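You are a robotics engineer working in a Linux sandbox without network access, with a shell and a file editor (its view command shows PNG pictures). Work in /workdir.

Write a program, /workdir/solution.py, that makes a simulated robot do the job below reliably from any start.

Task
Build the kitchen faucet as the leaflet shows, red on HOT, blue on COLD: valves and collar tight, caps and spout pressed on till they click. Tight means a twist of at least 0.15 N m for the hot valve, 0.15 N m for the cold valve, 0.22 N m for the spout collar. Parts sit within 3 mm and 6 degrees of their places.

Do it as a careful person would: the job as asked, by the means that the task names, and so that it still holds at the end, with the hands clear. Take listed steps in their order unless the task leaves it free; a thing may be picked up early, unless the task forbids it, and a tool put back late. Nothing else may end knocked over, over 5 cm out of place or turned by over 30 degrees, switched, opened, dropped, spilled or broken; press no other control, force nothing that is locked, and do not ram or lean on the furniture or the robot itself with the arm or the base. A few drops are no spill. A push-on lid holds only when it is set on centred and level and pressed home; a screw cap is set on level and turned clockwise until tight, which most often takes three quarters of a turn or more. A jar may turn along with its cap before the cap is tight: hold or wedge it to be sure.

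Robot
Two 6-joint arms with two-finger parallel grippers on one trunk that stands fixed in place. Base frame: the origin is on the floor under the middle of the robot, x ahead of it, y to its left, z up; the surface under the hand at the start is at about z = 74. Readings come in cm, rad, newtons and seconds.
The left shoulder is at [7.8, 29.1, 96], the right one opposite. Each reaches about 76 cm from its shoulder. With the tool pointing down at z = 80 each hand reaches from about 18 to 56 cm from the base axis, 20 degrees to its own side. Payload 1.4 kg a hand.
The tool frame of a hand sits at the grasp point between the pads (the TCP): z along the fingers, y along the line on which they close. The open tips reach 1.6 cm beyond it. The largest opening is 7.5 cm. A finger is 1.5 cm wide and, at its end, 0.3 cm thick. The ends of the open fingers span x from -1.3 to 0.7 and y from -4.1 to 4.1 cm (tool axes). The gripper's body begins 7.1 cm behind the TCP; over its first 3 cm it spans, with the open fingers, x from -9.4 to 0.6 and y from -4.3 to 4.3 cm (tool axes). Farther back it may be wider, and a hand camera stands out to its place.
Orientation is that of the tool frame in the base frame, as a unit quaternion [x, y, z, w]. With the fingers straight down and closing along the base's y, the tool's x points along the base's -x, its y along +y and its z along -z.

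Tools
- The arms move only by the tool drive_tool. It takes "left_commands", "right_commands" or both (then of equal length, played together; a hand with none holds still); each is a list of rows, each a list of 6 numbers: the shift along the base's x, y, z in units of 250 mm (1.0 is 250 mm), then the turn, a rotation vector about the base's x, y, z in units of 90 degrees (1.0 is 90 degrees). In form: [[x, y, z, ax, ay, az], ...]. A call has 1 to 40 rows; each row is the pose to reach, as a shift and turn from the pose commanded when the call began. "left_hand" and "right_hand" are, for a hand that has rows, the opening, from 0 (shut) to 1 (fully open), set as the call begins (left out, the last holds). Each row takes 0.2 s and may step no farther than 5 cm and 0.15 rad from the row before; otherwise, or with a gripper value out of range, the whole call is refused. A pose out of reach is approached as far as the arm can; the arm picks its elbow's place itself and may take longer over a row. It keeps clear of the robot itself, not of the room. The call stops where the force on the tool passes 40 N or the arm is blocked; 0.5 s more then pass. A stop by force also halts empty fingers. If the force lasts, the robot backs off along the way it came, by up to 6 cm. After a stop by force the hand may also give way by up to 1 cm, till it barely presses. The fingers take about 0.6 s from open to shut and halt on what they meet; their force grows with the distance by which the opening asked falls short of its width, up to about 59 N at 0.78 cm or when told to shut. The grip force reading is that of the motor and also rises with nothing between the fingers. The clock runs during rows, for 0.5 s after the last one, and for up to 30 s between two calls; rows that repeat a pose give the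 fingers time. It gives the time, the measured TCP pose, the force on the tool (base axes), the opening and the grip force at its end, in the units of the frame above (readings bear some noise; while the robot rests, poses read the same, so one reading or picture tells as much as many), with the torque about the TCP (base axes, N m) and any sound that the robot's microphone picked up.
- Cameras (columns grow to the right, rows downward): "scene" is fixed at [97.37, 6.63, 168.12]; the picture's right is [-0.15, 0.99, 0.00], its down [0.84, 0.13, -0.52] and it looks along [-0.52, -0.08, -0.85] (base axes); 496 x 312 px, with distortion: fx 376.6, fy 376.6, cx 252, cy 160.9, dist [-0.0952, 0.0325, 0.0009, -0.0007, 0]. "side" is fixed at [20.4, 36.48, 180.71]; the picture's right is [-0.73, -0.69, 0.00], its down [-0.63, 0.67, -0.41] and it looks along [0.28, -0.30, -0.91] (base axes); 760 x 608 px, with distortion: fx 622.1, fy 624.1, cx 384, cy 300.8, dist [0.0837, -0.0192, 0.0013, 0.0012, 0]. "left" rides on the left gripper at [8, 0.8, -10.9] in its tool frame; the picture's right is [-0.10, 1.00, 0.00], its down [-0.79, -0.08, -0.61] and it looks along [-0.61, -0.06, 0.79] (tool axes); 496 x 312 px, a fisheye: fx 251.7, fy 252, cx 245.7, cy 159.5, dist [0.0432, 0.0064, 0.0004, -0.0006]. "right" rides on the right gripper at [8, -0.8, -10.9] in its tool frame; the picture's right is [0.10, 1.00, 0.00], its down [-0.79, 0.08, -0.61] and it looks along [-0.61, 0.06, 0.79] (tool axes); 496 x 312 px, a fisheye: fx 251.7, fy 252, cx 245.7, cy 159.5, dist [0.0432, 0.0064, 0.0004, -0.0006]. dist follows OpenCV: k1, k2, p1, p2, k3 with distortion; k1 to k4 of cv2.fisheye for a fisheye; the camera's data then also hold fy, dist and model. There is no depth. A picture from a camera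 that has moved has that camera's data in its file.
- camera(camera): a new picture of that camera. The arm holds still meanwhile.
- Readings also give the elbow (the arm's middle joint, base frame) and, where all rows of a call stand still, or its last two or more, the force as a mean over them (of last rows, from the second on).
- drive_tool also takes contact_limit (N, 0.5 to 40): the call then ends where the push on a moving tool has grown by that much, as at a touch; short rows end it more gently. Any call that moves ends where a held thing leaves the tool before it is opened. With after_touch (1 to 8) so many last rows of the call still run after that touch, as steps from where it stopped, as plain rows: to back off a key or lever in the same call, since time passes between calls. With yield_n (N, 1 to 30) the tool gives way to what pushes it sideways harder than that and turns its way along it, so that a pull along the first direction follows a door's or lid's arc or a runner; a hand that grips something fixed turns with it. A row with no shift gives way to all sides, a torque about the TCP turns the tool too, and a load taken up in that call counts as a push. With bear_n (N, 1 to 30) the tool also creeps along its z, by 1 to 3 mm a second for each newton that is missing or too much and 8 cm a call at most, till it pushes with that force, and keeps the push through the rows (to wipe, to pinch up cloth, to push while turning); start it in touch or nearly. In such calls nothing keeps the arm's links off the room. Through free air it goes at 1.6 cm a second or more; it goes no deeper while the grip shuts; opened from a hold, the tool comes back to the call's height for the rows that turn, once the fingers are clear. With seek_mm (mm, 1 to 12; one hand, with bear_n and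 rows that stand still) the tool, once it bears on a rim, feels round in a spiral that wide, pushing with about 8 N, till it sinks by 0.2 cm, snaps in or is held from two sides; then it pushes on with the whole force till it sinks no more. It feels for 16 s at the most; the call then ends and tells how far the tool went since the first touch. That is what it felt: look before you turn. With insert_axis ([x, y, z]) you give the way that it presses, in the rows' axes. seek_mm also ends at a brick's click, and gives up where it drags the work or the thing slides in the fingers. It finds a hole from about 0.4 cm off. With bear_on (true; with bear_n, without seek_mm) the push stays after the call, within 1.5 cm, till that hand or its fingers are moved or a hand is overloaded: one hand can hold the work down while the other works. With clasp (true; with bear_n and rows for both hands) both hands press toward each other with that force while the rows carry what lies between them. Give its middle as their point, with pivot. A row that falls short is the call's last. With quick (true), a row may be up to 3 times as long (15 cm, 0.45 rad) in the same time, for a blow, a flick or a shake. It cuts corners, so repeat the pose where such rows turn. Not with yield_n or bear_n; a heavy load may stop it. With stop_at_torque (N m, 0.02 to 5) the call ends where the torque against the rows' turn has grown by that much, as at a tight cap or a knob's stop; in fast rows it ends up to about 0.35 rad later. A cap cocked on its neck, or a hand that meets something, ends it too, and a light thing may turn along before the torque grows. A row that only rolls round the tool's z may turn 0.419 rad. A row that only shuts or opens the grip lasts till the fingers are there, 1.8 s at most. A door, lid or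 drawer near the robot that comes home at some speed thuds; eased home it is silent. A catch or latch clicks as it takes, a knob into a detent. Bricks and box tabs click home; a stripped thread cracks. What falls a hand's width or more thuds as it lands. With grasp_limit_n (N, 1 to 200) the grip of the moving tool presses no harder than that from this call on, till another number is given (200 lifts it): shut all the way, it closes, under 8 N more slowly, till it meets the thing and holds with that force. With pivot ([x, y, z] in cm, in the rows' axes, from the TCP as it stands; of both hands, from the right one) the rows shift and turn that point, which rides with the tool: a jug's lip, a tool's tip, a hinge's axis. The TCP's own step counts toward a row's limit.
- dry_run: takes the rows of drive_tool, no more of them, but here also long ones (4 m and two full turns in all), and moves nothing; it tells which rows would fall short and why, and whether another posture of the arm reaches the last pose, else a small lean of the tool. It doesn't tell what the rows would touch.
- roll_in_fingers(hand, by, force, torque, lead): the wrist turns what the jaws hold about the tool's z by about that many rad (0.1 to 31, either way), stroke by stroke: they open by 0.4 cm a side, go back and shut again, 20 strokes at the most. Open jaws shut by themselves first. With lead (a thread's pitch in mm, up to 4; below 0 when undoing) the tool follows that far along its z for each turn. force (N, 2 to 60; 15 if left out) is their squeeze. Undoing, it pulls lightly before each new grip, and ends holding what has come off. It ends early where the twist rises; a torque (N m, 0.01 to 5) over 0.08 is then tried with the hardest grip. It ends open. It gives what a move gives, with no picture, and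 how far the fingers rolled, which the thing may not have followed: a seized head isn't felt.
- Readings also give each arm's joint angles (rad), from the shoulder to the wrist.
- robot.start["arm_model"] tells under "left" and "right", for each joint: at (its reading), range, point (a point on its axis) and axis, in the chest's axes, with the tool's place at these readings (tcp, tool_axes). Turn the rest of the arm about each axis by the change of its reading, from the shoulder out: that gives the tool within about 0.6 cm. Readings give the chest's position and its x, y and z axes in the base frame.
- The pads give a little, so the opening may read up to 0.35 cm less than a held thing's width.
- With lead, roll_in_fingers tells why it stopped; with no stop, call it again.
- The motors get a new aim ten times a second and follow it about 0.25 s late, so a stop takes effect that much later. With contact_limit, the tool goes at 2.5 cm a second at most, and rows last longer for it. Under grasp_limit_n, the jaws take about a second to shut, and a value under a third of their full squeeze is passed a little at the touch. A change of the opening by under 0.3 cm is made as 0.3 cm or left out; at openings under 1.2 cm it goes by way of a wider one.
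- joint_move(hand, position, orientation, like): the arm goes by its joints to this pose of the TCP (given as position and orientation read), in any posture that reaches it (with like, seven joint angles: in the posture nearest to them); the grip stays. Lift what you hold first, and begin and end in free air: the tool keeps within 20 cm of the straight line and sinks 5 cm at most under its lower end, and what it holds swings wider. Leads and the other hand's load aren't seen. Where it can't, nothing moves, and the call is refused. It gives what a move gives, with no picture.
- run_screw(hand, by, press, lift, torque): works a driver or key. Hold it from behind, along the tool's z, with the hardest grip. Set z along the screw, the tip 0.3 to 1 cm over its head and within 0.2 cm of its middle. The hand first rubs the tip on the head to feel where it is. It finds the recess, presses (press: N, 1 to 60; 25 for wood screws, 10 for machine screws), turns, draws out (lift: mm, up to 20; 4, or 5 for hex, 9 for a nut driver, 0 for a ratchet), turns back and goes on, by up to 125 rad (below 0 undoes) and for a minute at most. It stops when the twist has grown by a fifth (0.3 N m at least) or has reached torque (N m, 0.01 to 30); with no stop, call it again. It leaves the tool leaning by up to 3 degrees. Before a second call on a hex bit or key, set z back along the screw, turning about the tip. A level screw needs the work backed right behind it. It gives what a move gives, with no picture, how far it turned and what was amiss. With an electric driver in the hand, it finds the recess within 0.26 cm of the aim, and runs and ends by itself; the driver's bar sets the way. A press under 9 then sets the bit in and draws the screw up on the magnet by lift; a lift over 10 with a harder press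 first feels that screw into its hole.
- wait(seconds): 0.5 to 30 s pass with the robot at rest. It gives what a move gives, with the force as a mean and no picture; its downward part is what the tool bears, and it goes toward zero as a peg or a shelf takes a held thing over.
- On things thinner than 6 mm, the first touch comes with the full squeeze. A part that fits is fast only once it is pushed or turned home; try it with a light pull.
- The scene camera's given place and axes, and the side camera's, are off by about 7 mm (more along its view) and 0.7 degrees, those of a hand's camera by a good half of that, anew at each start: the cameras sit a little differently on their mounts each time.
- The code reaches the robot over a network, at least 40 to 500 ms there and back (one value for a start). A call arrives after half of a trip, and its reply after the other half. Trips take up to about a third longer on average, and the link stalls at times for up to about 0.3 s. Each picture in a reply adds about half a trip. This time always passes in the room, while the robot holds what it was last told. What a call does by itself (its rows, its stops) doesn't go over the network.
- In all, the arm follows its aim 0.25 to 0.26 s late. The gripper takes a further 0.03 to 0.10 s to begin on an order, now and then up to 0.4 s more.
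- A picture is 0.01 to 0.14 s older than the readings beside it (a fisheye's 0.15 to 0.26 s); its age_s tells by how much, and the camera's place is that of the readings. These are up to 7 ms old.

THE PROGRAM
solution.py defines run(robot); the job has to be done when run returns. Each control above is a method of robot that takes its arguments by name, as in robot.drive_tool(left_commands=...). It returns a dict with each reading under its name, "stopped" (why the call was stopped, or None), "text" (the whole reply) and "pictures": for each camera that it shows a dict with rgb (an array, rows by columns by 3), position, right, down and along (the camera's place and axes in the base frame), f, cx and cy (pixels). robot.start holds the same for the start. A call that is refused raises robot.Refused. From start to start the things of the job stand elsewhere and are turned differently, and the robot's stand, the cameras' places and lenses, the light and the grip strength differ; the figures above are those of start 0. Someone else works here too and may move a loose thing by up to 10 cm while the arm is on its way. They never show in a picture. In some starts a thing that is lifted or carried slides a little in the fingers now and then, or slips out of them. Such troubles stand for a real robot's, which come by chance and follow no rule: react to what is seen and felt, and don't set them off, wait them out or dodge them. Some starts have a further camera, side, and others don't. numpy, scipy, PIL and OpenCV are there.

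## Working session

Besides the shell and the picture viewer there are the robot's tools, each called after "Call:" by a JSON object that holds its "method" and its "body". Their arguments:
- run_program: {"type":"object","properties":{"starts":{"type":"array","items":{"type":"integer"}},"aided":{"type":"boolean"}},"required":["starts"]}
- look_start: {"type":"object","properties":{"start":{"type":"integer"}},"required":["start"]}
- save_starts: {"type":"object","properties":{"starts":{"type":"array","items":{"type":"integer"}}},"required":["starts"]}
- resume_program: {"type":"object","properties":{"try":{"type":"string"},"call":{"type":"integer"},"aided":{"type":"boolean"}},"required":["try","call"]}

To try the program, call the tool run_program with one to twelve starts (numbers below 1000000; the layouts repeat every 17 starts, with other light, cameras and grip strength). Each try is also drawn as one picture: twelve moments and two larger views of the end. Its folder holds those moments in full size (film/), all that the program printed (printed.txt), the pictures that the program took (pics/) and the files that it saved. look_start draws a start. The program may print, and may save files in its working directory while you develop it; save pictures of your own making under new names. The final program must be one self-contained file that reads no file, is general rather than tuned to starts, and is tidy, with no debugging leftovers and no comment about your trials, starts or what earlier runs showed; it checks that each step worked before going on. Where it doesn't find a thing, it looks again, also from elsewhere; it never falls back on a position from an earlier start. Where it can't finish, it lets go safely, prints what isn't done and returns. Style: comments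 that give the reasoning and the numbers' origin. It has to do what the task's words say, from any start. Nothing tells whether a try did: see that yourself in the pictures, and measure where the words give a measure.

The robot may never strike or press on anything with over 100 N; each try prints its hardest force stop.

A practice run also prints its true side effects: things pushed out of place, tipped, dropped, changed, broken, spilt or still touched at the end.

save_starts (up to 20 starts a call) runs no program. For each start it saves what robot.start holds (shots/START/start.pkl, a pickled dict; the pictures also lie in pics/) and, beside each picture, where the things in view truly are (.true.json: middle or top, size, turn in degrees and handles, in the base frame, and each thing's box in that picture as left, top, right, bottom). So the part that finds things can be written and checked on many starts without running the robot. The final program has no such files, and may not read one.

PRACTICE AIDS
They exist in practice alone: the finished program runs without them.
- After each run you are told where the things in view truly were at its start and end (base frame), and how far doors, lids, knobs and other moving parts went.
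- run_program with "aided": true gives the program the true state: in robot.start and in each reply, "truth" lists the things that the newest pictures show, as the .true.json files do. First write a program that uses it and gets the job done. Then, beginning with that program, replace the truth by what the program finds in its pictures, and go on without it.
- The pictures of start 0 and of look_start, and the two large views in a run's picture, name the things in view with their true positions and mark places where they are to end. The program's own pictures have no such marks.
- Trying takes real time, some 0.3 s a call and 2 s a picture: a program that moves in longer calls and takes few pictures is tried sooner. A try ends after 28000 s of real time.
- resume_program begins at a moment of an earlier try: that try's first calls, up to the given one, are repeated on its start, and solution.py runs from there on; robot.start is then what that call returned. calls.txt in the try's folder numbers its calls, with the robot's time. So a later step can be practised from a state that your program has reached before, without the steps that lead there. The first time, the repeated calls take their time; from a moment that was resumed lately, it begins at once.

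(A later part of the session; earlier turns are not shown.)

```bash
cd /workdir && cat src/45_fit.py
```

```text
# ------------------------------------------------------------------ fitting shapes to pictures

BORE, MIRROR = 7, 8      # two more: the dark inside of a hole, and chrome that shows the table when upright
# Typical colours, of which only the differences count. An edge of chrome may go either way.
TINTS = np.array([[85, 105, 112], [150, 115, 65], [170, 125, 30], [150, 30, 35], [30, 50, 130],
                  [25, 25, 25]], float)


def contrast(inner, outer):
    """The colour step to expect across an edge, as a unit vector; zero if any will do."""
    if BORE in (inner, outer) or BLACK in (inner, outer):
        return np.full(3, (outer in (BORE, BLACK)) - float(inner in (BORE, BLACK))) / math.sqrt(3)
    if max(inner, outer) >= PALE:
        return np.zeros(3)
    step = TINTS[inner] - TINTS[outer]
    return unit(step - step.mean())


def edge_rows(points, along, outward, cue):
    return np.hstack(np.broadcast_arrays(points, along, outward, cue))


def carried_edges(pose, rows):
    return np.c_[carry(pose, rows[:, :3]), rows[:, 3:6] @ pose[:3, :3].T, rows[:, 6:9] @ pose[:3, :3].T, rows[:, 9:]]


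class Lathe:
    """A piece that is round about its z. Its outline runs from the foot outward, up and inward;
    each corner (radius, height, material) names the material up to the next. The first and
    the last corner make no rim."""

    def __init__(self, outline, pose=np.eye(4)):
        self.pose, self.back = pose, inverse(pose)
        self.corners, self.materials = np.array([c[:2] for c in outline], float), [c[2] for c in outline[:-1]]
        steps = np.diff(self.corners, axis=0)
        self.normals = unit(np.c_[steps[:, 1], -steps[:, 0]])
        self.low = self.corners[:, 1].min() - 0.1
        closed = np.r_[self.corners, [(self.corners[:, 0].min(), z) for z in self.corners[[-1, 0], 1]]]
        cells = np.round((closed - [0, self.low]) / 0.04).astype(np.int32)
        section = np.zeros(cells.max(0)[::-1] + 3, np.uint8)
        self.section = cv2.erode(cv2.fillPoly(section, [cells], 1), np.ones((3, 3))) > 0

    def contains(self, points):
        local = carry(self.back, points)
        row = np.clip((local[..., 2] - self.low) / 0.04 + 0.5, 0, self.section.shape[0] - 1)
        column = np.minimum(np.hypot(local[..., 0], local[..., 1]) / 0.04 + 0.5, self.section.shape[1] - 1)
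        return self.section[row.astype(int), column.astype(int)]

    def material_at(self, points):
        """The material of the outline's outermost band at each point's height."""
        height = carry(self.back, points)[:, 2:]
        (r, low), high = self.corners[:-1].T, self.corners[1:, 1]
        return np.array(self.materials)[(r * (height >= low) * (height < high)).argmax(1)]

    def edges(self, eye, spacing):
        """Rows of point, direction, outward side and colour step, for the edges that face the eye."""
        eye = carry(self.back, eye)
        rows = [np.zeros((0, 12))]
        for k, (r, z) in enumerate(self.corners[:-1]):
            normal, material = self.normals[k], self.materials[k]
            # The two lines along which the band after this corner is seen edge-on.
            cosine = (r - normal[1] * (eye[2] - z) / (normal[0] + 1e-9)) / (math.hypot(*eye[:2]) + 1e-9)
            if normal[0] > 0.05 and abs(cosine) < 0.98 and material != BORE:
                dr, dz = self.corners[k + 1] - self.corners[k]
                count = round(math.hypot(dr, dz) / spacing)
                share = (np.arange(count)[:, None] + 0.5) / max(count, 1)
                for angle in heading(eye) + math.acos(cosine) * np.array([-1, 1]):
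                    out = np.array([math.cos(angle), math.sin(angle), 0])
                    rows.append(edge_rows((r + share * dr) * out + (z + share * dz) * UP, dr * out + dz * UP,
                                          normal[0] * out + normal[1] * UP, contrast(material, TOP)))
            if k > 0 and r > 0:
                angle = np.linspace(0, 2 * math.pi, max(6, round(2 * math.pi * r / spacing)), endpoint=False)
                out = np.c_[np.cos(angle), np.sin(angle), 0 * angle]
                points, along = r * out + z * UP, np.cross(UP, out)
                before, after = (n[0] * out + n[1] * UP for n in self.normals[k - 1:k + 1])
                below, above = (((eye - points) * n).sum(1) > 0 for n in (before, after))
                earlier = self.materials[k - 1]
                behind = BORE if BORE in (earlier, material) else TOP
                onward = np.cross(after, along)
                for seen, outward, cue in ((below & above, onward, contrast(earlier, material)),
                                           (below & ~above, after, contrast(earlier, behind)),
                                           (above & ~below, before, contrast(material, behind))):
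                    rows.append(edge_rows(points, along, outward, cue)[seen])
        return carried_edges(self.pose, np.concatenate(rows))


class Prism:
    """An upright piece with flat sides; its corners are given anticlockwise."""

    def __init__(self, corners, low, high, material):
        self.corners, self.low, self.high, self.material = np.c_[corners, np.zeros(len(corners))], low, high, material
        self.sides = np.roll(self.corners, -1, 0) - self.corners
        self.normals = unit(np.cross(self.sides, UP))

    def contains(self, points):
        inside = (points @ self.normals.T < (self.corners * self.normals).sum(1) - 0.05).all(-1)
        return inside & (points[..., 2] > self.low + 0.05) & (points[..., 2] < self.high - 0.05)

    def material_at(self, points):
        return np.full(len(points), self.material)

    def edges(self, eye, spacing):
        rows = []
        for k, (corner, side, normal) in enumerate(zip(self.corners, self.sides, self.normals)):
            low, high = corner + self.low * UP, corner + self.high * UP
            for start, way, other in ((low, side, -UP), (high, side, UP), (low, high - low, self.normals[k - 1])):
                facing = int((eye - start) @ normal > 0) + int((eye - start) @ other > 0)
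                count = round(np.linalg.norm(way) / spacing / 1.5)
                if facing and count:
                    points = start + (np.arange(count)[:, None] + 0.5) / count * way
                    rows.append(edge_rows(points, way, normal + other, contrast(self.material, TOP) * (facing == 1)))
        return np.concatenate(rows)


class Bend:
    """A chrome tube bent to half a circle, which stands over its middle in the x-z plane."""

    def __init__(self, middle, radius, thickness):
        self.middle, self.radius, self.thickness = np.array(middle, float), radius, thickness

    def contains(self, points):
        x, y, z = np.moveaxis(points - self.middle, -1, 0)
        return (z > 0) & (np.hypot(np.hypot(x, z) - self.radius, y) < self.thickness - 0.05)

    def material_at(self, points):
        return np.full(len(points), PALE)

    def edges(self, eye, spacing):
        angle = np.linspace(0, math.pi, round(math.pi * self.radius / spacing))
        out = np.c_[np.cos(angle), 0 * angle, np.sin(angle)]
        core, along = self.middle + self.radius * out, np.cross(out, [0, 1, 0])
        aside = unit(np.cross(along, eye - core))
        toward = np.cross(aside, along)
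        lean = self.thickness / ((eye - core) * toward).sum(1, keepdims=True)
        sides = [sign * aside * np.sqrt(np.maximum(1 - lean ** 2, 0)) + lean * toward for sign in (-1, 1)]
        return np.concatenate([edge_rows(core + self.thickness * side, along, side, np.zeros(3)) for side in sides])


class Fingers:
    """A hand's two fingers at this opening, with the body behind them."""

    def __init__(self, opening, pose=np.eye(4)):
        self.opening, self.pose = opening, pose
        z, far, inner, outer = FINGER.T
        outline = np.r_[np.c_[far, inner, z][::-1], np.c_[0 * z + FINGER_NEAR_EDGE, outer, z]]
        self.outlines = [(outline + [0, opening / 2, 0]) * [1, sign, 1] for sign in (1, -1)]

    def contains(self, points):
        x, y, z = np.moveaxis((points - place_of(self.pose)) @ self.pose[:3, :3], -1, 0)
        far, inner, outer = (np.interp(-z, -FINGER[:, 0], column) for column in FINGER.T[1:])
        inner = np.where(z > FINGER[-1, 0], inner + 0.05, -FULL_OPENING)
        return ((z < TIP - 0.05) & (z > -22) & (x > far + 0.05) & (x < FINGER_NEAR_EDGE - 0.05)
                & (np.abs(y) > inner + self.opening / 2) & (np.abs(y) < self.opening / 2 + outer - 0.05))

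    def edges(self, eye, spacing):
        """Their outline as the hand's own camera sees it."""
        rows = []
        for sign, outline in zip((1, -1), self.outlines):
            for start, end in zip(outline[3:], outline[4:]):
                count = math.ceil(distance(start, end) / spacing)
                points = start + (np.arange(count)[:, None] + 0.5) / count * (end - start)
                rows.append(edge_rows(points, end - start, sign * np.cross(eye - start, end - start), contrast(BLACK, TOP)))
        return np.concatenate(rows)


def hidden(eye, points, pieces):
    """Which points have one of the pieces between them and the eye."""
    reach = np.linalg.norm(eye - points, axis=-1)[..., None, None]
    steps = np.minimum(np.geomspace(0.15, 30, 36)[:, None], reach)
    along = points[..., None, :] + steps * unit(eye - points)[..., None, :]
    return np.any([piece.contains(along).any(-1) for piece in pieces], axis=0) & (len(pieces) > 0)


def edges_near(picture, pieces, pose, pivot, width, others):
    """For the shape's visible edges: how far across each the picture's three best edges lie
    (pixels, within width), how clear they are (0 to 1), and how they move with the pivot."""
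    eye = place_of(picture.pose)
    local_eye = carry(inverse(pose), eye)
    spacing = 3.0 * distance(eye, place_of(pivot)) / picture.focal[0]
    rows = np.concatenate([piece.edges(local_eye, spacing) for piece in pieces])
    points, cue = carry(pose, rows[:, :3]), rows[:, 9:]
    pixels = picture.project(points)
    seen = sample(picture.plain, pixels) > 0.99
    seen[seen] = ~(hidden(local_eye, rows[seen, :3], pieces) | hidden(eye, points[seen], list(others) + picture.own_hand))
    if not seen.any():
        return np.zeros((0, 3)), np.zeros((0, 3)), np.zeros((0, 6))
    rows, points, cue, pixels = rows[seen], points[seen], cue[seen], pixels[seen]
    slope = (picture.project(points[:, None] + 0.01 * np.eye(3)) - pixels[:, None]) / 0.01
    along = unit(np.einsum("ni,nij->nj", rows[:, 3:6] @ pose[:3, :3].T, slope))
    across = along[:, ::-1] * [1, -1]
    pull = np.einsum("nij,nj->ni", slope, across)
    side = np.sign((pull * (rows[:, 6:9] @ pose[:3, :3].T)).sum(1))[:, None]
    across, pull = across * side, pull * side

    # Two lines of samples cross each edge: their sum shows steps across it, their difference
    # shows steps along it, which belong to something else.
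    offsets = np.arange(-width - 1.5, width + 1.6, 0.5)
    line = pixels[:, None] + offsets[:, None] * across[:, None]
    one, two = sample(picture.smooth, np.array([line - along[:, None], line + along[:, None]]))
    level = (one + two)[:, 2:-2].mean(-1) / 2 + 20
    step, askew = ((one + two)[:, :-4] - (one + two)[:, 4:]) / 2, (one - two)[:, 2:-2]
    by_cue = cue.any(1)[:, None]
    step, askew = (np.where(by_cue, 1.5 * (v * cue[:, None]).sum(-1), np.linalg.norm(v, axis=-1)) for v in (step, askew))
    clear = np.maximum(step - np.abs(askew), 0) / level * (sample(picture.plain, line[:, 2:-2]) > 0.5)
    before, peak, after = step[:, :-2], step[:, 1:-1], step[:, 2:]
    clear = np.where((peak > before) & (peak >= after), clear[:, 1:-1], 0)
    where = offsets[3:-3] + 0.25 * np.clip((before - after) / np.minimum(before - 2 * peak + after, -1e-6), -1, 1)
    best = np.argsort(-clear / (1 + (offsets[3:-3] / width) ** 2), axis=1)[:, :3]
    where, clear = np.take_along_axis(where, best, 1), np.take_along_axis(clear, best, 1)
    motion = np.c_[pull @ pivot[:3, :3], np.cross(points - place_of(pivot), pull) @ pivot[:3, :3]]
    return where, clear ** 2 / (clear ** 2 + 0.15 ** 2), motion


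def offset(A, B):
    """Shift and turn from pose A to pose B, in A's axes."""
    return np.concatenate([place_of(B) - place_of(A), rotvec_between(A, B)], -1) @ np.kron(np.eye(2), A[:3, :3])


class Fit:
    """The pose at which a thing's edges lie best on those in a picture.

    The thing may be off by about spread: three shifts (cm) along and three turns (rad) about the
    axes of pivot. Afterwards, support is the share of its edges that were found, count how many
    were in view, and doubt the covariance of the pivot's pose."""

    def __init__(self, thing, picture, pivot, spread, others=()):
        self.picture, self.pose, self.pivot, self.support, self.count = picture, thing.pose, pivot, 0.0, 0
        ray = (place_of(pivot) - place_of(picture.pose)) @ pivot[:3, :3]
        pixel = np.linalg.norm(ray) / picture.focal[0]
        wide = np.clip(2.5 * (spread[:3].max() + 2 * spread[3:5].max()) / pixel, 3, 14)
        # The first round starts from many poses, since any edge nearby can trap a single one.
        for width, tries, blurs in ((wide, 60, np.geomspace(wide / 3, 0.8, 7)), (4, 1, (1.5, 1, 0.8, 0.7)),
                                    (2.5, 1, (0.7, 0.6, 0.6))):
            where, clear, motion = edges_near(picture, thing.shape.pieces, self.pose, self.pivot, width, others)
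            if len(where) < 8:
                self.support = 0.0
                return
            so_far = offset(pivot, self.pivot)
            moves = np.random.default_rng(0).normal(size=(tries, 6)) * spread * (np.arange(tries) > 0)[:, None]
            for blur in blurs:
                match = clear * np.exp(-0.5 * ((where - (moves @ motion.T)[..., None]) / blur) ** 2)
                aim, weight = where[np.arange(len(where)), match.argmax(-1)], 0.5 * match.max(-1) / blur ** 2
                sureness = (motion.T * weight[:, None]) @ motion
                pull = (weight * aim) @ motion - so_far / spread ** 2
                moves = np.linalg.solve(sureness + np.diag(spread ** -2), pull[..., None])[..., 0]
            match = (clear * np.exp(-0.5 * ((where - (moves @ motion.T)[..., None]) / 0.8) ** 2)).max(-1)
            best = np.argmax(match.sum(1) - (((moves + so_far) / spread) ** 2).sum(1))
            self.pivot = self.pivot @ frame(moves[best, :3], moves[best, 3:])
            self.pose = self.pivot @ inverse(pivot) @ thing.pose
            self.support, self.count = match[best].mean(), len(where)
        # A third of a pixel of bias in the outline spoils the distance and lean of a small thing.
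        bias = pixel / 3 / thing.shape.size
        self.doubt = np.linalg.inv(sureness[best] + 0.1 * np.eye(6)) + np.diag(np.repeat([picture.play, bias + 0.002], 3) ** 2)
        self.doubt[:3, :3] += np.outer(ray, ray) * bias ** 2


class Shape:
    """Pieces that belong together, with the middle and the radius of the whole."""

    def __init__(self, pieces, middle, size):
        self.pieces, self.middle, self.size = pieces, np.array(middle, float), size


class Thing:
    """A shape at some pose. It can serve as a piece of a larger shape."""

    def __init__(self, shape, pose):
        self.shape, self.pose, self.fits = shape, pose, []
        self.support = self.rating = 0.0

    @property
    def middle(self):
        return carry(self.pose, self.shape.middle)

    def contains(self, points):
        inside = (points - self.middle) ** 2 @ np.ones(3) < (self.shape.size + 0.3) ** 2
        local = carry(inverse(self.pose), points[inside])
        inside[inside] = np.any([piece.contains(local) for piece in self.shape.pieces], axis=0)
        return inside

    def edges(self, eye, spacing):
        eye = carry(inverse(self.pose), eye)
        return carried_edges(self.pose, np.concatenate([piece.edges(eye, spacing) for piece in self.shape.pieces]))

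    def flipped(self):
        """The thing turned end over end."""
        return Thing(self.shape, self.pose @ shift(*self.shape.middle) @ spin(X, math.pi) @ shift(*-self.shape.middle))

    def fit(self, picture, shifts, turns, others=()):
        return Fit(self, picture, shift(*self.middle), spread_of(shifts, turns), others)

    def located(self, pictures, spread, others=(), pivot=None):
        """The thing at the pose that suits all pictures, each counted by what it is sure of."""
        pivot = shift(*self.middle) if pivot is None else pivot
        thing = self
        for leeway in (spread, np.minimum(spread, spread_of(0.15, 0.05))):
            fits = [Fit(thing, picture, thing.pose @ inverse(self.pose) @ pivot, leeway, others) for picture in pictures]
            fits = [fit for fit in fits if fit.support > 0]
            total, pull = np.diag(spread ** -2), np.zeros(6)
            for fit in fits:
                weight = np.linalg.inv(fit.doubt) * (fit.support / max(f.support for f in fits)) ** 4
                total, pull = total + weight, pull + weight @ offset(pivot, fit.pivot)
            move = np.linalg.solve(total, pull)
            thing = Thing(self.shape, pivot @ frame(move[:3], move[3:]) @ inverse(pivot) @ self.pose)
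        thing.fits = fits
        thing.support = sum(fit.support * fit.count for fit in fits) / (sum(fit.count for fit in fits) + 5)
        return thing


def spread_of(shifts, turns):
    return np.r_[np.broadcast_to(shifts, 3), np.broadcast_to(turns, 3)]


# ------------------------------------------------------------------ searching the table

CELL = 0.25


class Overview:
    """What the pictures show together at each place and height over a part of the table."""

    def __init__(self, pictures, low, high, cell=CELL, ground=None, trust=lambda eye, points: 1.0):
        """Heights count from ground(places) if that is given, else from the floor.
        trust(eye, points) tells how much a picture from there says about these points."""
        self.pictures, self.trust, self.cell, self.layers = pictures, trust, cell, {}
        self.grid = np.stack(np.meshgrid(*[np.arange(a, b, cell) for a, b in zip(low, high)], indexing="ij"), -1)
        self.ground = ground(self.grid) if ground else np.zeros(self.grid.shape[:2])

    def layer(self, height):
        """Each material's share at this height, near pictures counting most; 0 where none shows it."""
        if height not in self.layers:
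            points = np.dstack([self.grid, self.ground + height])
            total, weights = np.zeros(points.shape[:2] + (PALE + 1,), np.float32), np.full(points.shape[:2], 0.03)
            for picture in self.pictures:
                # Weights change slowly, so every fourth cell will do for them.
                eye, few = place_of(picture.pose), points[2::4, 2::4]
                coarse = (30 / np.linalg.norm(few - eye, axis=-1)) ** 3 * sample(np.full_like(picture.free, 255), picture.project(few))
                coarse[coarse <= 0.1] = 0
                coarse[coarse > 0.1] *= self.trust(eye, few[coarse > 0.1])
                weight = cv2.resize(coarse, points.shape[1::-1])
                seen = weight > 0.02
                pixels = np.full(points.shape[:2] + (2,), -9.0)
                pixels[seen] = picture.project(points[seen])
                weight = (weight * sample(picture.free, pixels)).astype(np.float32)
                total += sample(picture.materials, pixels) * weight[..., None]
                weights += weight
            self.layers[height] = (total / weights[..., None]).astype(np.float32)
        return self.layers[height]

    def match(self, pattern, yaw):
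        """Score of a pattern (rows of x, y, height, material, weight) laid on each place."""
        cells = np.round(pattern[:, :2] @ spin(Z, yaw)[:2, :2].T / self.cell).astype(int)
        reach, score = np.abs(cells).max(), 0
        for height, material in np.unique(pattern[:, 2:4], axis=0):
            mine = (pattern[:, 2] == height) & (pattern[:, 3] == material)
            kernel = np.zeros((2 * reach + 1,) * 2, np.float32)
            np.add.at(kernel, tuple((cells[mine] + reach).T), pattern[mine, 4])
            layer = np.ascontiguousarray(self.layer(height)[..., int(material)])
            score = score + cv2.filter2D(layer, -1, kernel, borderType=cv2.BORDER_CONSTANT)
        return score

    def best(self, pattern, yaws, allowed, least, otherwise):
        """The pose on the floor of the pattern's best place, if it scores at least that."""
        scores = np.where(allowed, [self.match(pattern, yaw) for yaw in yaws], -np.inf)
        k, i, j = np.unravel_index(scores.argmax(), scores.shape)
        return shift(*self.grid[i, j]) @ spin(Z, yaws[k]) if scores[k, i, j] >= least else otherwise


def patch(half_x, half_y, height, material, weight, at=(0.0, 0.0), hole=(0.0, 0.0)):
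    """Pattern rows for a rectangle, or a frame round a hole, whose weights add up to weight."""
    x, y = (v.ravel() for v in np.meshgrid(np.arange(-half_x, half_x + 0.01, CELL), np.arange(-half_y, half_y + 0.01, CELL)))
    kept = (np.abs(x) >= hole[0]) | (np.abs(y) >= hole[1])
    return np.stack(np.broadcast_arrays(x[kept] + at[0], y[kept] + at[1], height, material, weight / kept.sum()), -1)


def ring(inner, outer, height, material, weight):
    """Pattern rows for a ring, whose weights add up to weight."""
    rows = patch(outer, outer, height, material, 1.0)
    radii = np.hypot(rows[:, 0], rows[:, 1])
    rows = rows[(inner <= radii) & (radii < outer)]
    rows[:, 4] = weight / len(rows)
    return rows
```

```bash
cd /workdir && cat src/50_faucet.py src/55_parts.py dev/t20.py; cat dv.py
```

```text
# ------------------------------------------------------------------ the faucet's base

# Sizes (cm) were measured in pictures. The faucet's frame lies on the floor under its middle,
# with x pointing away from the robot, so heights in it are those of the base frame.
BLOCK_TOP, DECK_TOP, SEAT_TOP, POST_TOP = 77.05, 78.4, 80.3, 80.6
SEAT_Y, BAND_HEIGHT = 10.15, 79.2
BLOCK = Prism([(5, 15), (-5, 15), (-5, -15), (5, -15)], 74.35, BLOCK_TOP, WOOD)
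DECK = block(np.eye(4), 3.0, 13.0, BLOCK_TOP, DECK_TOP)
SEAT = [(1.56, DECK_TOP, BRASS), (1.61, SEAT_TOP, BRASS), (1.04, SEAT_TOP, BORE), (1.04, DECK_TOP)]
POST = [(0.89, DECK_TOP, BRASS), (0.89, POST_TOP - 0.17, BRASS), (0.72, POST_TOP, BRASS), (0.58, POST_TOP, BORE), (0, POST_TOP)]
PIPES = [Lathe(SEAT, shift(y=SEAT_Y)), Lathe(SEAT, shift(y=-SEAT_Y)), Lathe(POST)]
# Seen from above: a frame of wood round the pale deck, two brass seats, and the table round it.
FAUCET_PATTERN = np.concatenate([
    patch(4.75, 14.75, 77.0, WOOD, 1.0, hole=(3.25, 13.25)), patch(2.0, 7.5, 78.5, PALE, 0.5),
    patch(2.0, 7.5, 78.5, WOOD, -0.5), patch(8.0, 18.0, 77.0, WOOD, -0.7, hole=(6.5, 16.5))]
    + [patch(1.25, 1.25, 80.0, BRASS, 0.4, at=(0, y)) for y in (SEAT_Y, -SEAT_Y)])
FAUCET = Shape([BLOCK, DECK] + PIPES, (0, 0, DECK_TOP), 22.0)


def spot_faucet(pictures):
    """Where each picture, taken as its camera's place was read, shows the faucet: (picture, pose).

    The cameras are off by some centimetres each, so the pictures first vote for a region."""
    yaws = np.radians(np.arange(-24, 25, 3))
    views = [Overview([picture], (10, -50), (85, 50), cell=0.5) for picture in pictures]
    scores = np.array([[view.match(FAUCET_PATTERN, yaw) for yaw in yaws] for view in views])
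    votes = sum(cv2.dilate(np.maximum(score, 0) ** 2, np.ones((15, 15))) for score in scores.max(1))
    votes = cv2.GaussianBlur(votes, (0, 0), 4)
    grid = views[0].grid
    near = np.linalg.norm(grid - grid.reshape(-1, 2)[votes.argmax()], axis=-1) < 6
    found = []
    for picture, score in zip(pictures, scores * near):
        k, i, j = np.unravel_index(score.argmax(), score.shape)
        if score[k, i, j] > 0.7:
            found.append((picture, shift(*grid[i, j]) @ spin(Z, yaws[k])))
    return found


def find_fingertips(arm, pictures):
    """Where the camera sees the middle between the open fingertips, in its own frame."""
    blend = copy.copy(pictures[0])
    blend.rgb = np.median([picture.rgb for picture in pictures], axis=0)   # a calm background
    blend.plain, blend.own_hand = np.full_like(blend.plain, 255), []
    hand = Thing(Shape([Fingers(FULL_OPENING)], (0, 0, 0), 7.0), blend.tool)
    fit = Fit(hand, blend, blend.pose @ shift(z=11.0), spread_of((0.25, 0.25, 0.45), 0.008))
    if fit.support > 0.6:
        arm.fingertips = carry(inverse(blend.pose) @ fit.pose, [0, 0, TIP])


def calibrate(faucet):
    """Find the arms' set-up errors, and where the faucet stands, so that all its fits agree."""
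    fits, middle = faucet.fits, shift(*faucet.shape.middle)
    arms = list(dict.fromkeys(fit.picture.arm for fit in fits))
    by_arm = [np.array([fit.picture.arm is arm for fit in fits]) for arm in arms]
    tools = np.array([fit.picture.read_tool for fit in fits])
    seen = np.array([inverse(fit.picture.pose) @ fit.pose @ middle for fit in fits])
    scale = np.linalg.inv(np.linalg.cholesky([fit.doubt for fit in fits]))

    def stand(values):
        return faucet.pose @ shift(*values[-3:-1]) @ spin(Z, values[-1])

    def misfits(values):
        found, expected = np.zeros_like(seen), stand(values) @ middle
        for arm, mine, errors in zip(arms, by_arm, values[:-3].reshape(len(arms), -1)):
            arm.errors = errors * ERROR_SPREAD
            found[mine] = arm.to_true(tools[mine]) @ arm.mount @ seen[mine]
        return np.einsum("nij,nj->ni", scale, np.c_[place_of(found) - place_of(expected), rotvec_between(expected, found)])

    def residuals(values):
        rows = (misfits(values) * weights).ravel()
        tips = [(carry(arm.mount, arm.fingertips) - [0, 0, TIP]) / 0.03 for arm in arms if arm.fingertips is not None]
        return np.concatenate([rows, values[:-3], values[-3:] / 10] + tips)

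    values = np.concatenate([arm.errors / ERROR_SPREAD for arm in arms] + [np.zeros(3)])
    weights = np.ones((len(fits), 1))
    for _ in range(4):      # a fit that went astray loses its say, round by round
        values = least_squares(residuals, values, ftol=1e-3).x
        misfit = (misfits(values) ** 2).mean(1, keepdims=True)
        weights = 1 / (1 + misfit / max(3.0, np.median(misfit)))
    faucet.pose = stand(values)
    return np.sqrt(misfit[:, 0])


# ------------------------------------------------------------------ the loose parts

# A part's frame has its origin in the middle of its foot and its z upward, as it is built in.
# Its shape (cm) was measured in close pictures.

def lying(height, tilt=math.pi / 2):
    """A part's pose at rest on level 0, its foot's middle at height, tilted toward x."""
    return shift(z=height) @ spin(Y, tilt)


def upside_down(length):
    return lying(length, math.pi)


PATTERN_HEIGHTS = np.array([0.25, 0.45, 1.1, 2.0, 3.0, 4.5])


class Kind(Shape):
    """One kind of part. It can rest standing or in the given poses, and looks the same after a
    turn by period about its axis. Edge fits of it usually find that share of its edges."""

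    def __init__(self, name, pieces, rests, usual, period=0.0):
        self.name, self.usual, self.period = name, usual, period
        axis = np.arange(-14, 4, 0.2)
        points = np.stack(np.meshgrid(axis, axis[axis > -4], np.arange(0.1, 18, 0.2)), -1).reshape(-1, 3)
        self.body = points[np.any([piece.contains(points) for piece in pieces], axis=0)]
        middle = (self.body.min(0) + self.body.max(0)) / 2
        super().__init__(pieces, middle, np.linalg.norm(self.body - middle, axis=1).max())
        self.rests = [shift(*-carry(rest, self.middle)[:2]) @ rest for rest in [np.eye(4)] + rests]
        self.reversible = any(rest[2, 2] < -0.99 for rest in rests)      # its ends are easily mistaken
        self.patterns = [(rest, self.pattern(rest)) for rest in self.rests if rest[2, 2] > -0.99]

    def pattern(self, rest):
        """Pattern rows for the part at rest: its colours inside of it, and not in a rim round it."""
        axis = np.arange(-round(self.size + 1.5), round(self.size + 1.5) + 0.1, CELL)
        heights = PATTERN_HEIGHTS[PATTERN_HEIGHTS < carry(rest, self.body)[:, 2].max()]
        grid = np.stack(np.meshgrid(axis, axis, heights, indexing="ij"), -1)
        local, material = carry(inverse(rest), grid), np.full(grid.shape[:3], -1)
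        for piece in self.pieces:
            inside = piece.contains(local)
            material[inside] = piece.material_at(local[inside])
        away = ndimage.distance_transform_edt((material < 0).all(-1), CELL)
        rim = grid[(away > 0.4) & (away < 1.3)].reshape(-1, 3)
        material[material == MIRROR] = -1 if abs(rest[2, 2]) > 0.9 else PALE
        materials, counts = np.unique(material[(material >= 0) & (material != BORE)], return_counts=True)
        rows = []
        for each, share in zip(materials, np.sqrt(counts) / np.sqrt(counts).sum()):
            mine = grid[material == each]
            for points, weight in ((mine, share), (rim[np.isin(rim[:, 2], mine[:, 2])], -share)):
                rows.append(np.c_[points, np.tile([each, weight / len(points)], (len(points), 1))])
        return np.concatenate(rows)

    def yaws(self, rest):
        """The turns about the vertical that make a difference in this rest."""
        upright = abs(rest[2, 2]) > 0.99
        return np.arange(0, max(self.period if upright else 2 * math.pi, 0.1) - 0.01, math.radians(15))


def all_of(material, corners):
    return [(r, z, material) for r, z in corners]


def valve(name, colour):
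    corners = np.arange(6) * math.pi / 3 + math.pi / 6
    return Kind(name, [
        Lathe(all_of(BRASS, [(0, 0), (0.82, 0), (0.82, 0.77)])),
        Prism(1.5 * np.c_[np.cos(corners), np.sin(corners)], 0.77, 2.32, BRASS),
        Lathe([(0.97, 2.32, BRASS), (0.97, 2.7, colour)] + all_of(BRASS, [
            (0.97, 3.4), (0.82, 3.7), (0.35, 3.7), (0.35, 6.7), (0, 6.7)]))], [lying(1.3)], 0.5, math.pi / 3)


def cap(name, colour, usual):
    outline = [(0.4, 0.9, BORE)] + all_of(colour, [(0.4, 0), (0.97, 0), (0.97, 1.17), (0, 1.5)])
    return Kind(name, [Lathe(outline)], [lying(0.97), upside_down(1.5)], usual)


WASHER = Kind("washer", [Lathe(all_of(BLACK, [(0, 0), (0.92, 0)]) + all_of(BRASS, [
    (0.92, 0.38), (0.92, 0.52), (0.27, 0.52), (0.27, 2.8), (0, 2.8)]))], [lying(1.03, math.radians(106))], 0.55)
# Of a washer in its dark seat only the stem shows, and not by its colour.
WASHER_STEM = Shape([Lathe(all_of(PALE, [(0.27, 0.52), (0.27, 2.8), (0, 2.8)]))], WASHER.middle, WASHER.size)
HOT_VALVE, COLD_VALVE = valve("hot valve", RED), valve("cold valve", BLUE)
SHROUD = Kind("shroud", [Lathe([(1.75, 1.0, BORE)] + all_of(MIRROR, [(1.75, 0), (2.1, 0)]) + all_of(PALE, [
    (2.1, 3.78), (1.52, 4.68), (1.2, 5.2), (0.42, 5.2), (0.42, 4.9)]))],
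    [lying(2.1), upside_down(5.2)], 0.43)
# Other parts have the same colours on their heads; a shroud then shows a pale rim round a dark bore.
SHROUD.patterns.append((SHROUD.rests[-1], np.concatenate([
    ring(0, 1.6, 5.2, BLACK, 0.5), ring(1.7, 2.15, 5.2, PALE, 0.5), ring(2.5, 3.4, 5.2, BLACK, -0.5), ring(2.5, 3.4, 5.2, PALE, -0.5)])))
BALL = [(0.38, 2.06), (0.62, 2.38), (0.62, 2.78), (0.3, 3.0), (0, 3.0)]
BAR = all_of(PALE, [(r, -z) for r, z in BALL[::-1]] + BALL)
HANDLE = Kind("handle", [Lathe(all_of(PALE, [(0.44, 0.3), (0.44, 0), (1.18, 0), (1.18, 1.6), (0.44, 1.6), (0.44, 1.3)]))]
              + [Lathe(BAR, shift(z=0.8) @ spin(axis, math.pi / 2)) for axis in (X, Y)], [], 0.38, math.pi / 2)
HOT_CAP, COLD_CAP = cap("hot cap", RED, 0.75), cap("cold cap", BLUE, 0.52)
SEAL = Kind("seal", [Lathe(all_of(BLACK, [(1.07, 0.25), (1.07, 0), (1.7, 0), (1.7, 0.5), (1.07, 0.5), (1.07, 0.25)]))], [], 0.6)
COLLAR = Kind("collar", [Lathe([(0.95, 1.0, BORE)] + all_of(PALE, [
    (0.95, 0), (1.6, 0), (1.7, 0.07), (1.7, 1.58), (1.62, 1.65), (1.62, 2.53), (1.62, 4.73), (1.55, 4.8)])
    + [(0.96, 4.8, BORE), (0.96, 3.8)])], [lying(1.7), upside_down(4.8)], 0.38)
# On end, its side mirrors whatever it stands on, but its rim stays pale.
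COLLAR.patterns.append((COLLAR.rests[0], np.concatenate([
    ring(1.05, 1.65, 4.8, PALE, 1.0), ring(2.0, 3.0, 4.8, PALE, -0.7), ring(0, 0.8, 4.8, PALE, -0.3)])))
ARC_HEIGHT, ARC_RADIUS = 10.7, 5.5
SPOUT = Kind("spout", [
    Lathe([(0, 0, BRASS), (0.75, 0, BRASS), (0.75, 0.5, BLACK), (0.75, 0.8, BRASS)] + all_of(PALE, [
        (0.75, 2.2), (1.1, 2.2), (1.1, 3.25), (0.9, 3.25), (0.9, ARC_HEIGHT)])),
    Bend((-ARC_RADIUS, 0, ARC_HEIGHT), ARC_RADIUS, 0.9),
    Lathe(all_of(PALE, [(0, 8.7), (1.1, 8.7), (1.1, 10.2), (0.9, 10.2), (0.9, ARC_HEIGHT)]), shift(-2 * ARC_RADIUS))],
    [shift(z=1.0) @ spin(X, side * math.pi / 2) for side in (-1, 1)], 0.4, 2 * math.pi)
SPIGOT = Shape(SPOUT.pieces[:1], (0, 0, 1.5), 1.5)      # the spout's straight piece, as a thing round its foot
PARTS = [WASHER, WASHER, HOT_VALVE, COLD_VALVE, SHROUD, SHROUD, HANDLE, HANDLE, HOT_CAP, COLD_CAP, SEAL, COLLAR, SPOUT]
from dv import *
def case(run,ns):
    P=[snap(run,n) for n in ns]; return P[-1].S,P,P[-1].G
CASES=[('032_start81',range(110,119),HOT_VALVE,(56.5,-9.8,79.7)),('032_start82',range(69,77),HOT_VALVE,(45.4,3.5,80.1)),('032_start75',range(57,65),WASHER,(42.6,-14.3,81.6))]
# dev helpers on top of the src modules
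import glob,pickle,json,types,time,sys
from tl import st,tr,save,grid,lab,big
for _f in sorted(glob.glob('/workdir/src/*.py')): exec(compile(open(_f).read(),_f,'exec'))
np.set_printoptions(precision=2,suppress=True,linewidth=170)
class FakeRobot:
    def __init__(s,start): s.start=start
def arms_of(start):
    rig=Rig(FakeRobot(start)); return rig,{n:Arm(rig,n) for n in SIDES}
def pic_of(arms,rec):
    a=arms[rec['cam']]; a.rig.readings=rec['r']; p=Picture(a,rec['pic']); p.truth=rec.get('truth'); p.tag=rec.get('tag'); p.n=rec.get('n'); return p
def dots(im,uv,s,col=(255,0,255),r=1.0):
    for u in ((np.asarray(uv).reshape(-1,2)+.5)*s-.5):
        if abs(u).max()<5000: cv2.circle(im,tuple(np.round(u*16).astype(int).tolist()),int(16*r),col,-1,cv2.LINE_AA,4)
def recs(d): return [pickle.load(open(f,'rb')) for f in sorted(glob.glob(glob.glob(f'/workdir/runs/{d}')[0]+'/snap*.pkl'))]
def load(d):
    R=recs(d); rig,A=arms_of(st(int(d.split('start')[1])%17)); return A,[pic_of(A,r) for r in R]
def overlay(p,pieces,pose,s=2,others=(),im=None,col=(255,0,255)):
    if im is None: im=big(p.rgb,s)
    eye=carry(inverse(pose),place_of(p.pose)); sp=3*min(25,distance(place_of(p.pose),place_of(pose)))/252
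    rows=np.concatenate([q.edges(eye,sp) for q in pieces]); rows=rows[~hidden(eye,rows[:,:3],pieces)]
    P=carry(pose,rows[:,:3]); P=P[~hidden(place_of(p.pose),P,others)]; dots(im,p.project(P),s,col); return im
def crop(im,p,pt,s,h=40):
    u,v=np.round((p.project(np.array(pt,float))+.5)*s).astype(int); h=int(h*s)
    return cv2.getRectSubPix(im,(2*h,2*h),(float(u),float(v)))
def calib(A,P,start=None):
    for a in A.values(): find_fingertips(a,[p for p in P if p.arm is a and p.tag=='table'])
    f=spot_faucet([p for p in P if p.tag=='table']) if start is None else start
    S=Scene(f[0][1]); F=S.faucet
    F.fits=[x for x in [Thing(FAUCET,g).fit(p,.7,.05) for p,g in f] if x.support>.45]; mis=calibrate(F)
    for it in range(3):
        for p in P: p.reckon()
        F.fits=[x for x in [F.fit(p,(.5,.25,.15)[it],(.025,.015,.01)[it]) for p in P] if x.support>.45 and x.count>80]; mis=calibrate(F)
    for p in P: p.reckon()
    return S,mis
def zoom(p,pieces,pose,pt,h=30,size=330,others=(),both=False):
    s=size/2/h; c=p.project(np.array(pt,float)); M=np.array([[s,0,size/2-s*c[0]],[0,s,size/2-s*c[1]]])
    im=cv2.warpAffine(p.rgb,M,(size,size),flags=cv2.INTER_CUBIC); raw=im.copy()
    if pieces:
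        eye=carry(inverse(pose),place_of(p.pose)); sp=2*distance(place_of(p.pose),pt)/252
        rows=np.concatenate([q.edges(eye,sp) for q in pieces]); rows=rows[~hidden(eye,rows[:,:3],pieces)]
        P=carry(pose,rows[:,:3]); P=P[~hidden(place_of(p.pose),P,others)]; dots(im,p.project(P)@M[:,:2].T+M[:,2],1,(255,0,255),1.1)
    return np.hstack([raw,im]) if both else im
def tpose(t):
    c=t['centre']; L=t['size'][2]
    if t['tilt']>60: return shift(*c)@spin(Z,math.radians(t['yaw']))@spin(Y,math.pi/2)@shift(z=-L/2)
    return shift(c[0],c[1],t['foot_top_z'][0])@spin(Z,math.radians(t['yaw']))
def refload(i):
    FXY,CAL=pickle.load(open('/workdir/v/ref.pkl','rb')); R=recs(f'018_start{i}'); rig,A=arms_of(st(i))
    for h in A: A[h].errors=CAL[i][h]
    return shift(*FXY[i]),A,[pic_of(A,r) for r in R]
def mosaic(P,T,hx,hy,z,k=.1,pw=8):
    x,y=np.meshgrid(np.arange(hx,-hx,-k),np.arange(hy,-hy,-k),indexing='ij'); Q=carry(T,np.dstack([x,y,0*x+z])); num=den=0
    for p in P:
        uv=p.project(Q); w=sample(p.free,uv)*(30/np.linalg.norm(Q-place_of(p.pose),axis=-1))**pw; num=num+sample(p.smooth,uv)*w[...,None]; den=den+w
    return (num/(den[...,None]+1e-6)).astype(np.uint8)
def truths(P):
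    out=[]
    for p in P:
        for t in p.truth or []:
            if not any(o['name']==t['name'] and distance(o['centre'],t['centre'])<1 for o in out): out.append(t)
    return out
KN={'jumper washer':WASHER,'hot valve':HOT_VALVE,'cold valve':COLD_VALVE,'valve shroud':SHROUD,'cross handle':HANDLE,'hot index cap':HOT_CAP,'cold index cap':COLD_CAP,'spout seal':SEAL,'spout collar':COLLAR,'swan neck spout':SPOUT}
BY={k.name:k for k in PARTS}
def detload(i):
    E,F,sb,vb,lf,L=pickle.load(open(f'/workdir/v/det{i}.pkl','rb')); R=[r for r in recs(f'018_start{i}') if r['tag']!='narrow']; rig,A=arms_of(st(i))
    for h in A: A[h].errors,A[h].fingertips=E[h]
    S=Scene(F); S.spout_board,S.valve_board,S.leaflet=sb,vb,lf; S.loose=[Thing(BY[n],T) for n,T,r in L]
    S.G=F@inverse(shift(*pickle.load(open('/workdir/v/ref.pkl','rb'))[0][i]))
    return S,A,[pic_of(A,r) for r in R]
def show(q,h=None,size=240,n=3,both=False):
    return [lab(zoom(f.picture,q.shape.pieces,f.pose,q.middle,h=h or 1.25*q.shape.size*252/distance(place_of(f.picture.pose),q.middle),size=size,others=f.picture.own_hand,both=both),f'{q.shape.name} {f.support:.2f}') for f in q.fits[:n]]
FAU={i:v for i,v in enumerate([(53.5,0),(48.5,0),(38.5,-5),(43.5,-5),(43.5,5),(53.5,-5),(53.5,5),(43.5,-5),(38.5,5),(53.5,5),(48.5,5),(53.5,0),(53.5,5),(53.5,-5),(43.5,0),(43.5,0),(53.5,5)])}
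def true_thing(t):
    k=KN[t['name']]; c=np.array(t['centre'])
    if k is SPOUT: return Thing(k,shift(*c[:2],c[2]-8.55)@spin(Z,math.radians(t['yaw']+90))@shift(5.5))
    tilt=math.radians(t['tilt']); R=spin(Z,math.radians(t['yaw']))@spin(Y,tilt)
    return Thing(k,shift(*c)@R@shift(*-k.middle))
def true_scene(i):
    rig,A=arms_of(st(i)); S=Scene(shift(*FAU[i])); T=tr(i)
    if i<12:
        D,_,P=detload(i); Gi=inverse(D.G); S.leaflet=Gi@D.leaflet; S.spout_board=Gi@D.spout_board; S.valve_board=Gi@D.valve_board
        for t in truths(P):
            if not any(o['name']==t['name'] and distance(o['centre'],t['centre'])<1 for o in T): T.append(t)
    else:
        S.leaflet=shift(FAU[i][0]+18,FAU[i][1]+5)
        for t in T:
            if t['name']=='valve board': S.valve_board=shift(*t['centre'][:2])@spin(Z,math.radians(t['yaw']+90))
            if 'swan' in t['name']: S.spout_board=raised(true_thing(t).pose,-75)@inverse(SOCKET); S.spout_board[2,3]=0
    S.loose=[true_thing(t) for t in T if t['name'] in KN]
    if i<12:
        for q in S.loose:
            c=[o for o in D.loose if o.shape is q.shape and distance(carry(Gi,o.middle),q.middle)<1.3]
            if c and (not upright(q.pose) or q.shape is SEAL): q.pose=shift(*(q.middle-carry(Gi,c[0].middle)))@Gi@c[0].pose
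    return S,A
def snap(run,n):
    "picture n of a harness run, with the state it was taken in"
    d=glob.glob(f'/workdir/runs/{run}')[0]; r=pickle.load(open(f'{d}/snap{n:04d}.pkl','rb')); r['pic']['rgb']=cv2.imdecode(r['pic']['rgb'],1)
    i=int(d.split('start')[1]); s=st(i%17)
    if i>=17 and os.path.exists(d+'/start.pkl'): s=pickle.load(open(d+'/start.pkl','rb'))
    rig,A=arms_of(s); D=r['state']
    for h in A: A[h].errors,A[h].fingertips=D['cal'][h]; A[h].held=D['held'][h] and Thing(BY[D['held'][h][0]],D['held'][h][1])
    p=pic_of(A,r); p.A=A; p.r=r['r']; p.call=r['call']; p.S=None
    if D['scene']:
        F,sb,vb,lf,L,B,h=D['scene']; S=p.S=Scene(F); S.spout_board,S.valve_board,S.leaflet,S.hot_is_left=sb,vb,lf,h
        S.loose=[Thing(BY[n],T) for n,T in L]; S.built=[Thing(BY[n],T) for n,T in B]; p.G=F@inverse(shift(*FAU[i%17]))
    return p
def sheet(run,ns,name='s',cols=4,s=1):
    ims=[]
    for n in ns:
        p=snap(run,n); ims.append(lab(cv2.resize(p.rgb,None,fx=s,fy=s,interpolation=cv2.INTER_AREA if s<1 else cv2.INTER_CUBIC),f'{n} {p.arm.name} {p.tag} {p.r["clock"]:.0f}'))
    save(grid(ims,cols),name)
import os
def trace(run):
    f=open(glob.glob(f'/workdir/runs/{run}')[0]+'/trace.pkl','rb'); out=[]
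    while True:
        try: out.append(pickle.load(f))
        except Exception: return out
def job_of(p):
    j=Job.__new__(Job); j.arms=list(p.A.values()); j.rig=p.arm.rig; j.scene=p.S; j.unseen=[]; j.shunned=[]; j.daring=0; j.current=None
    for a in j.arms:
        a.aim=a.read_pose(); a.opening=a.width
        if a.held: a.grip=HANDLING[a.held.shape].grips[0]
    return j
def set_state(j,t):
    "put a trace entry's readings into a job"
    r=dict(j.rig.readings); h=t['arm']; r[h+'_position']=place_of(t['read']).tolist(); r[h+'_orientation']=Rotation.from_matrix(t['read'][:3,:3]).as_quat().tolist(); r[h+'_gripper_width']=t['w']; j.rig.readings=r
    return [a for a in j.arms if a.name==h][0]
```

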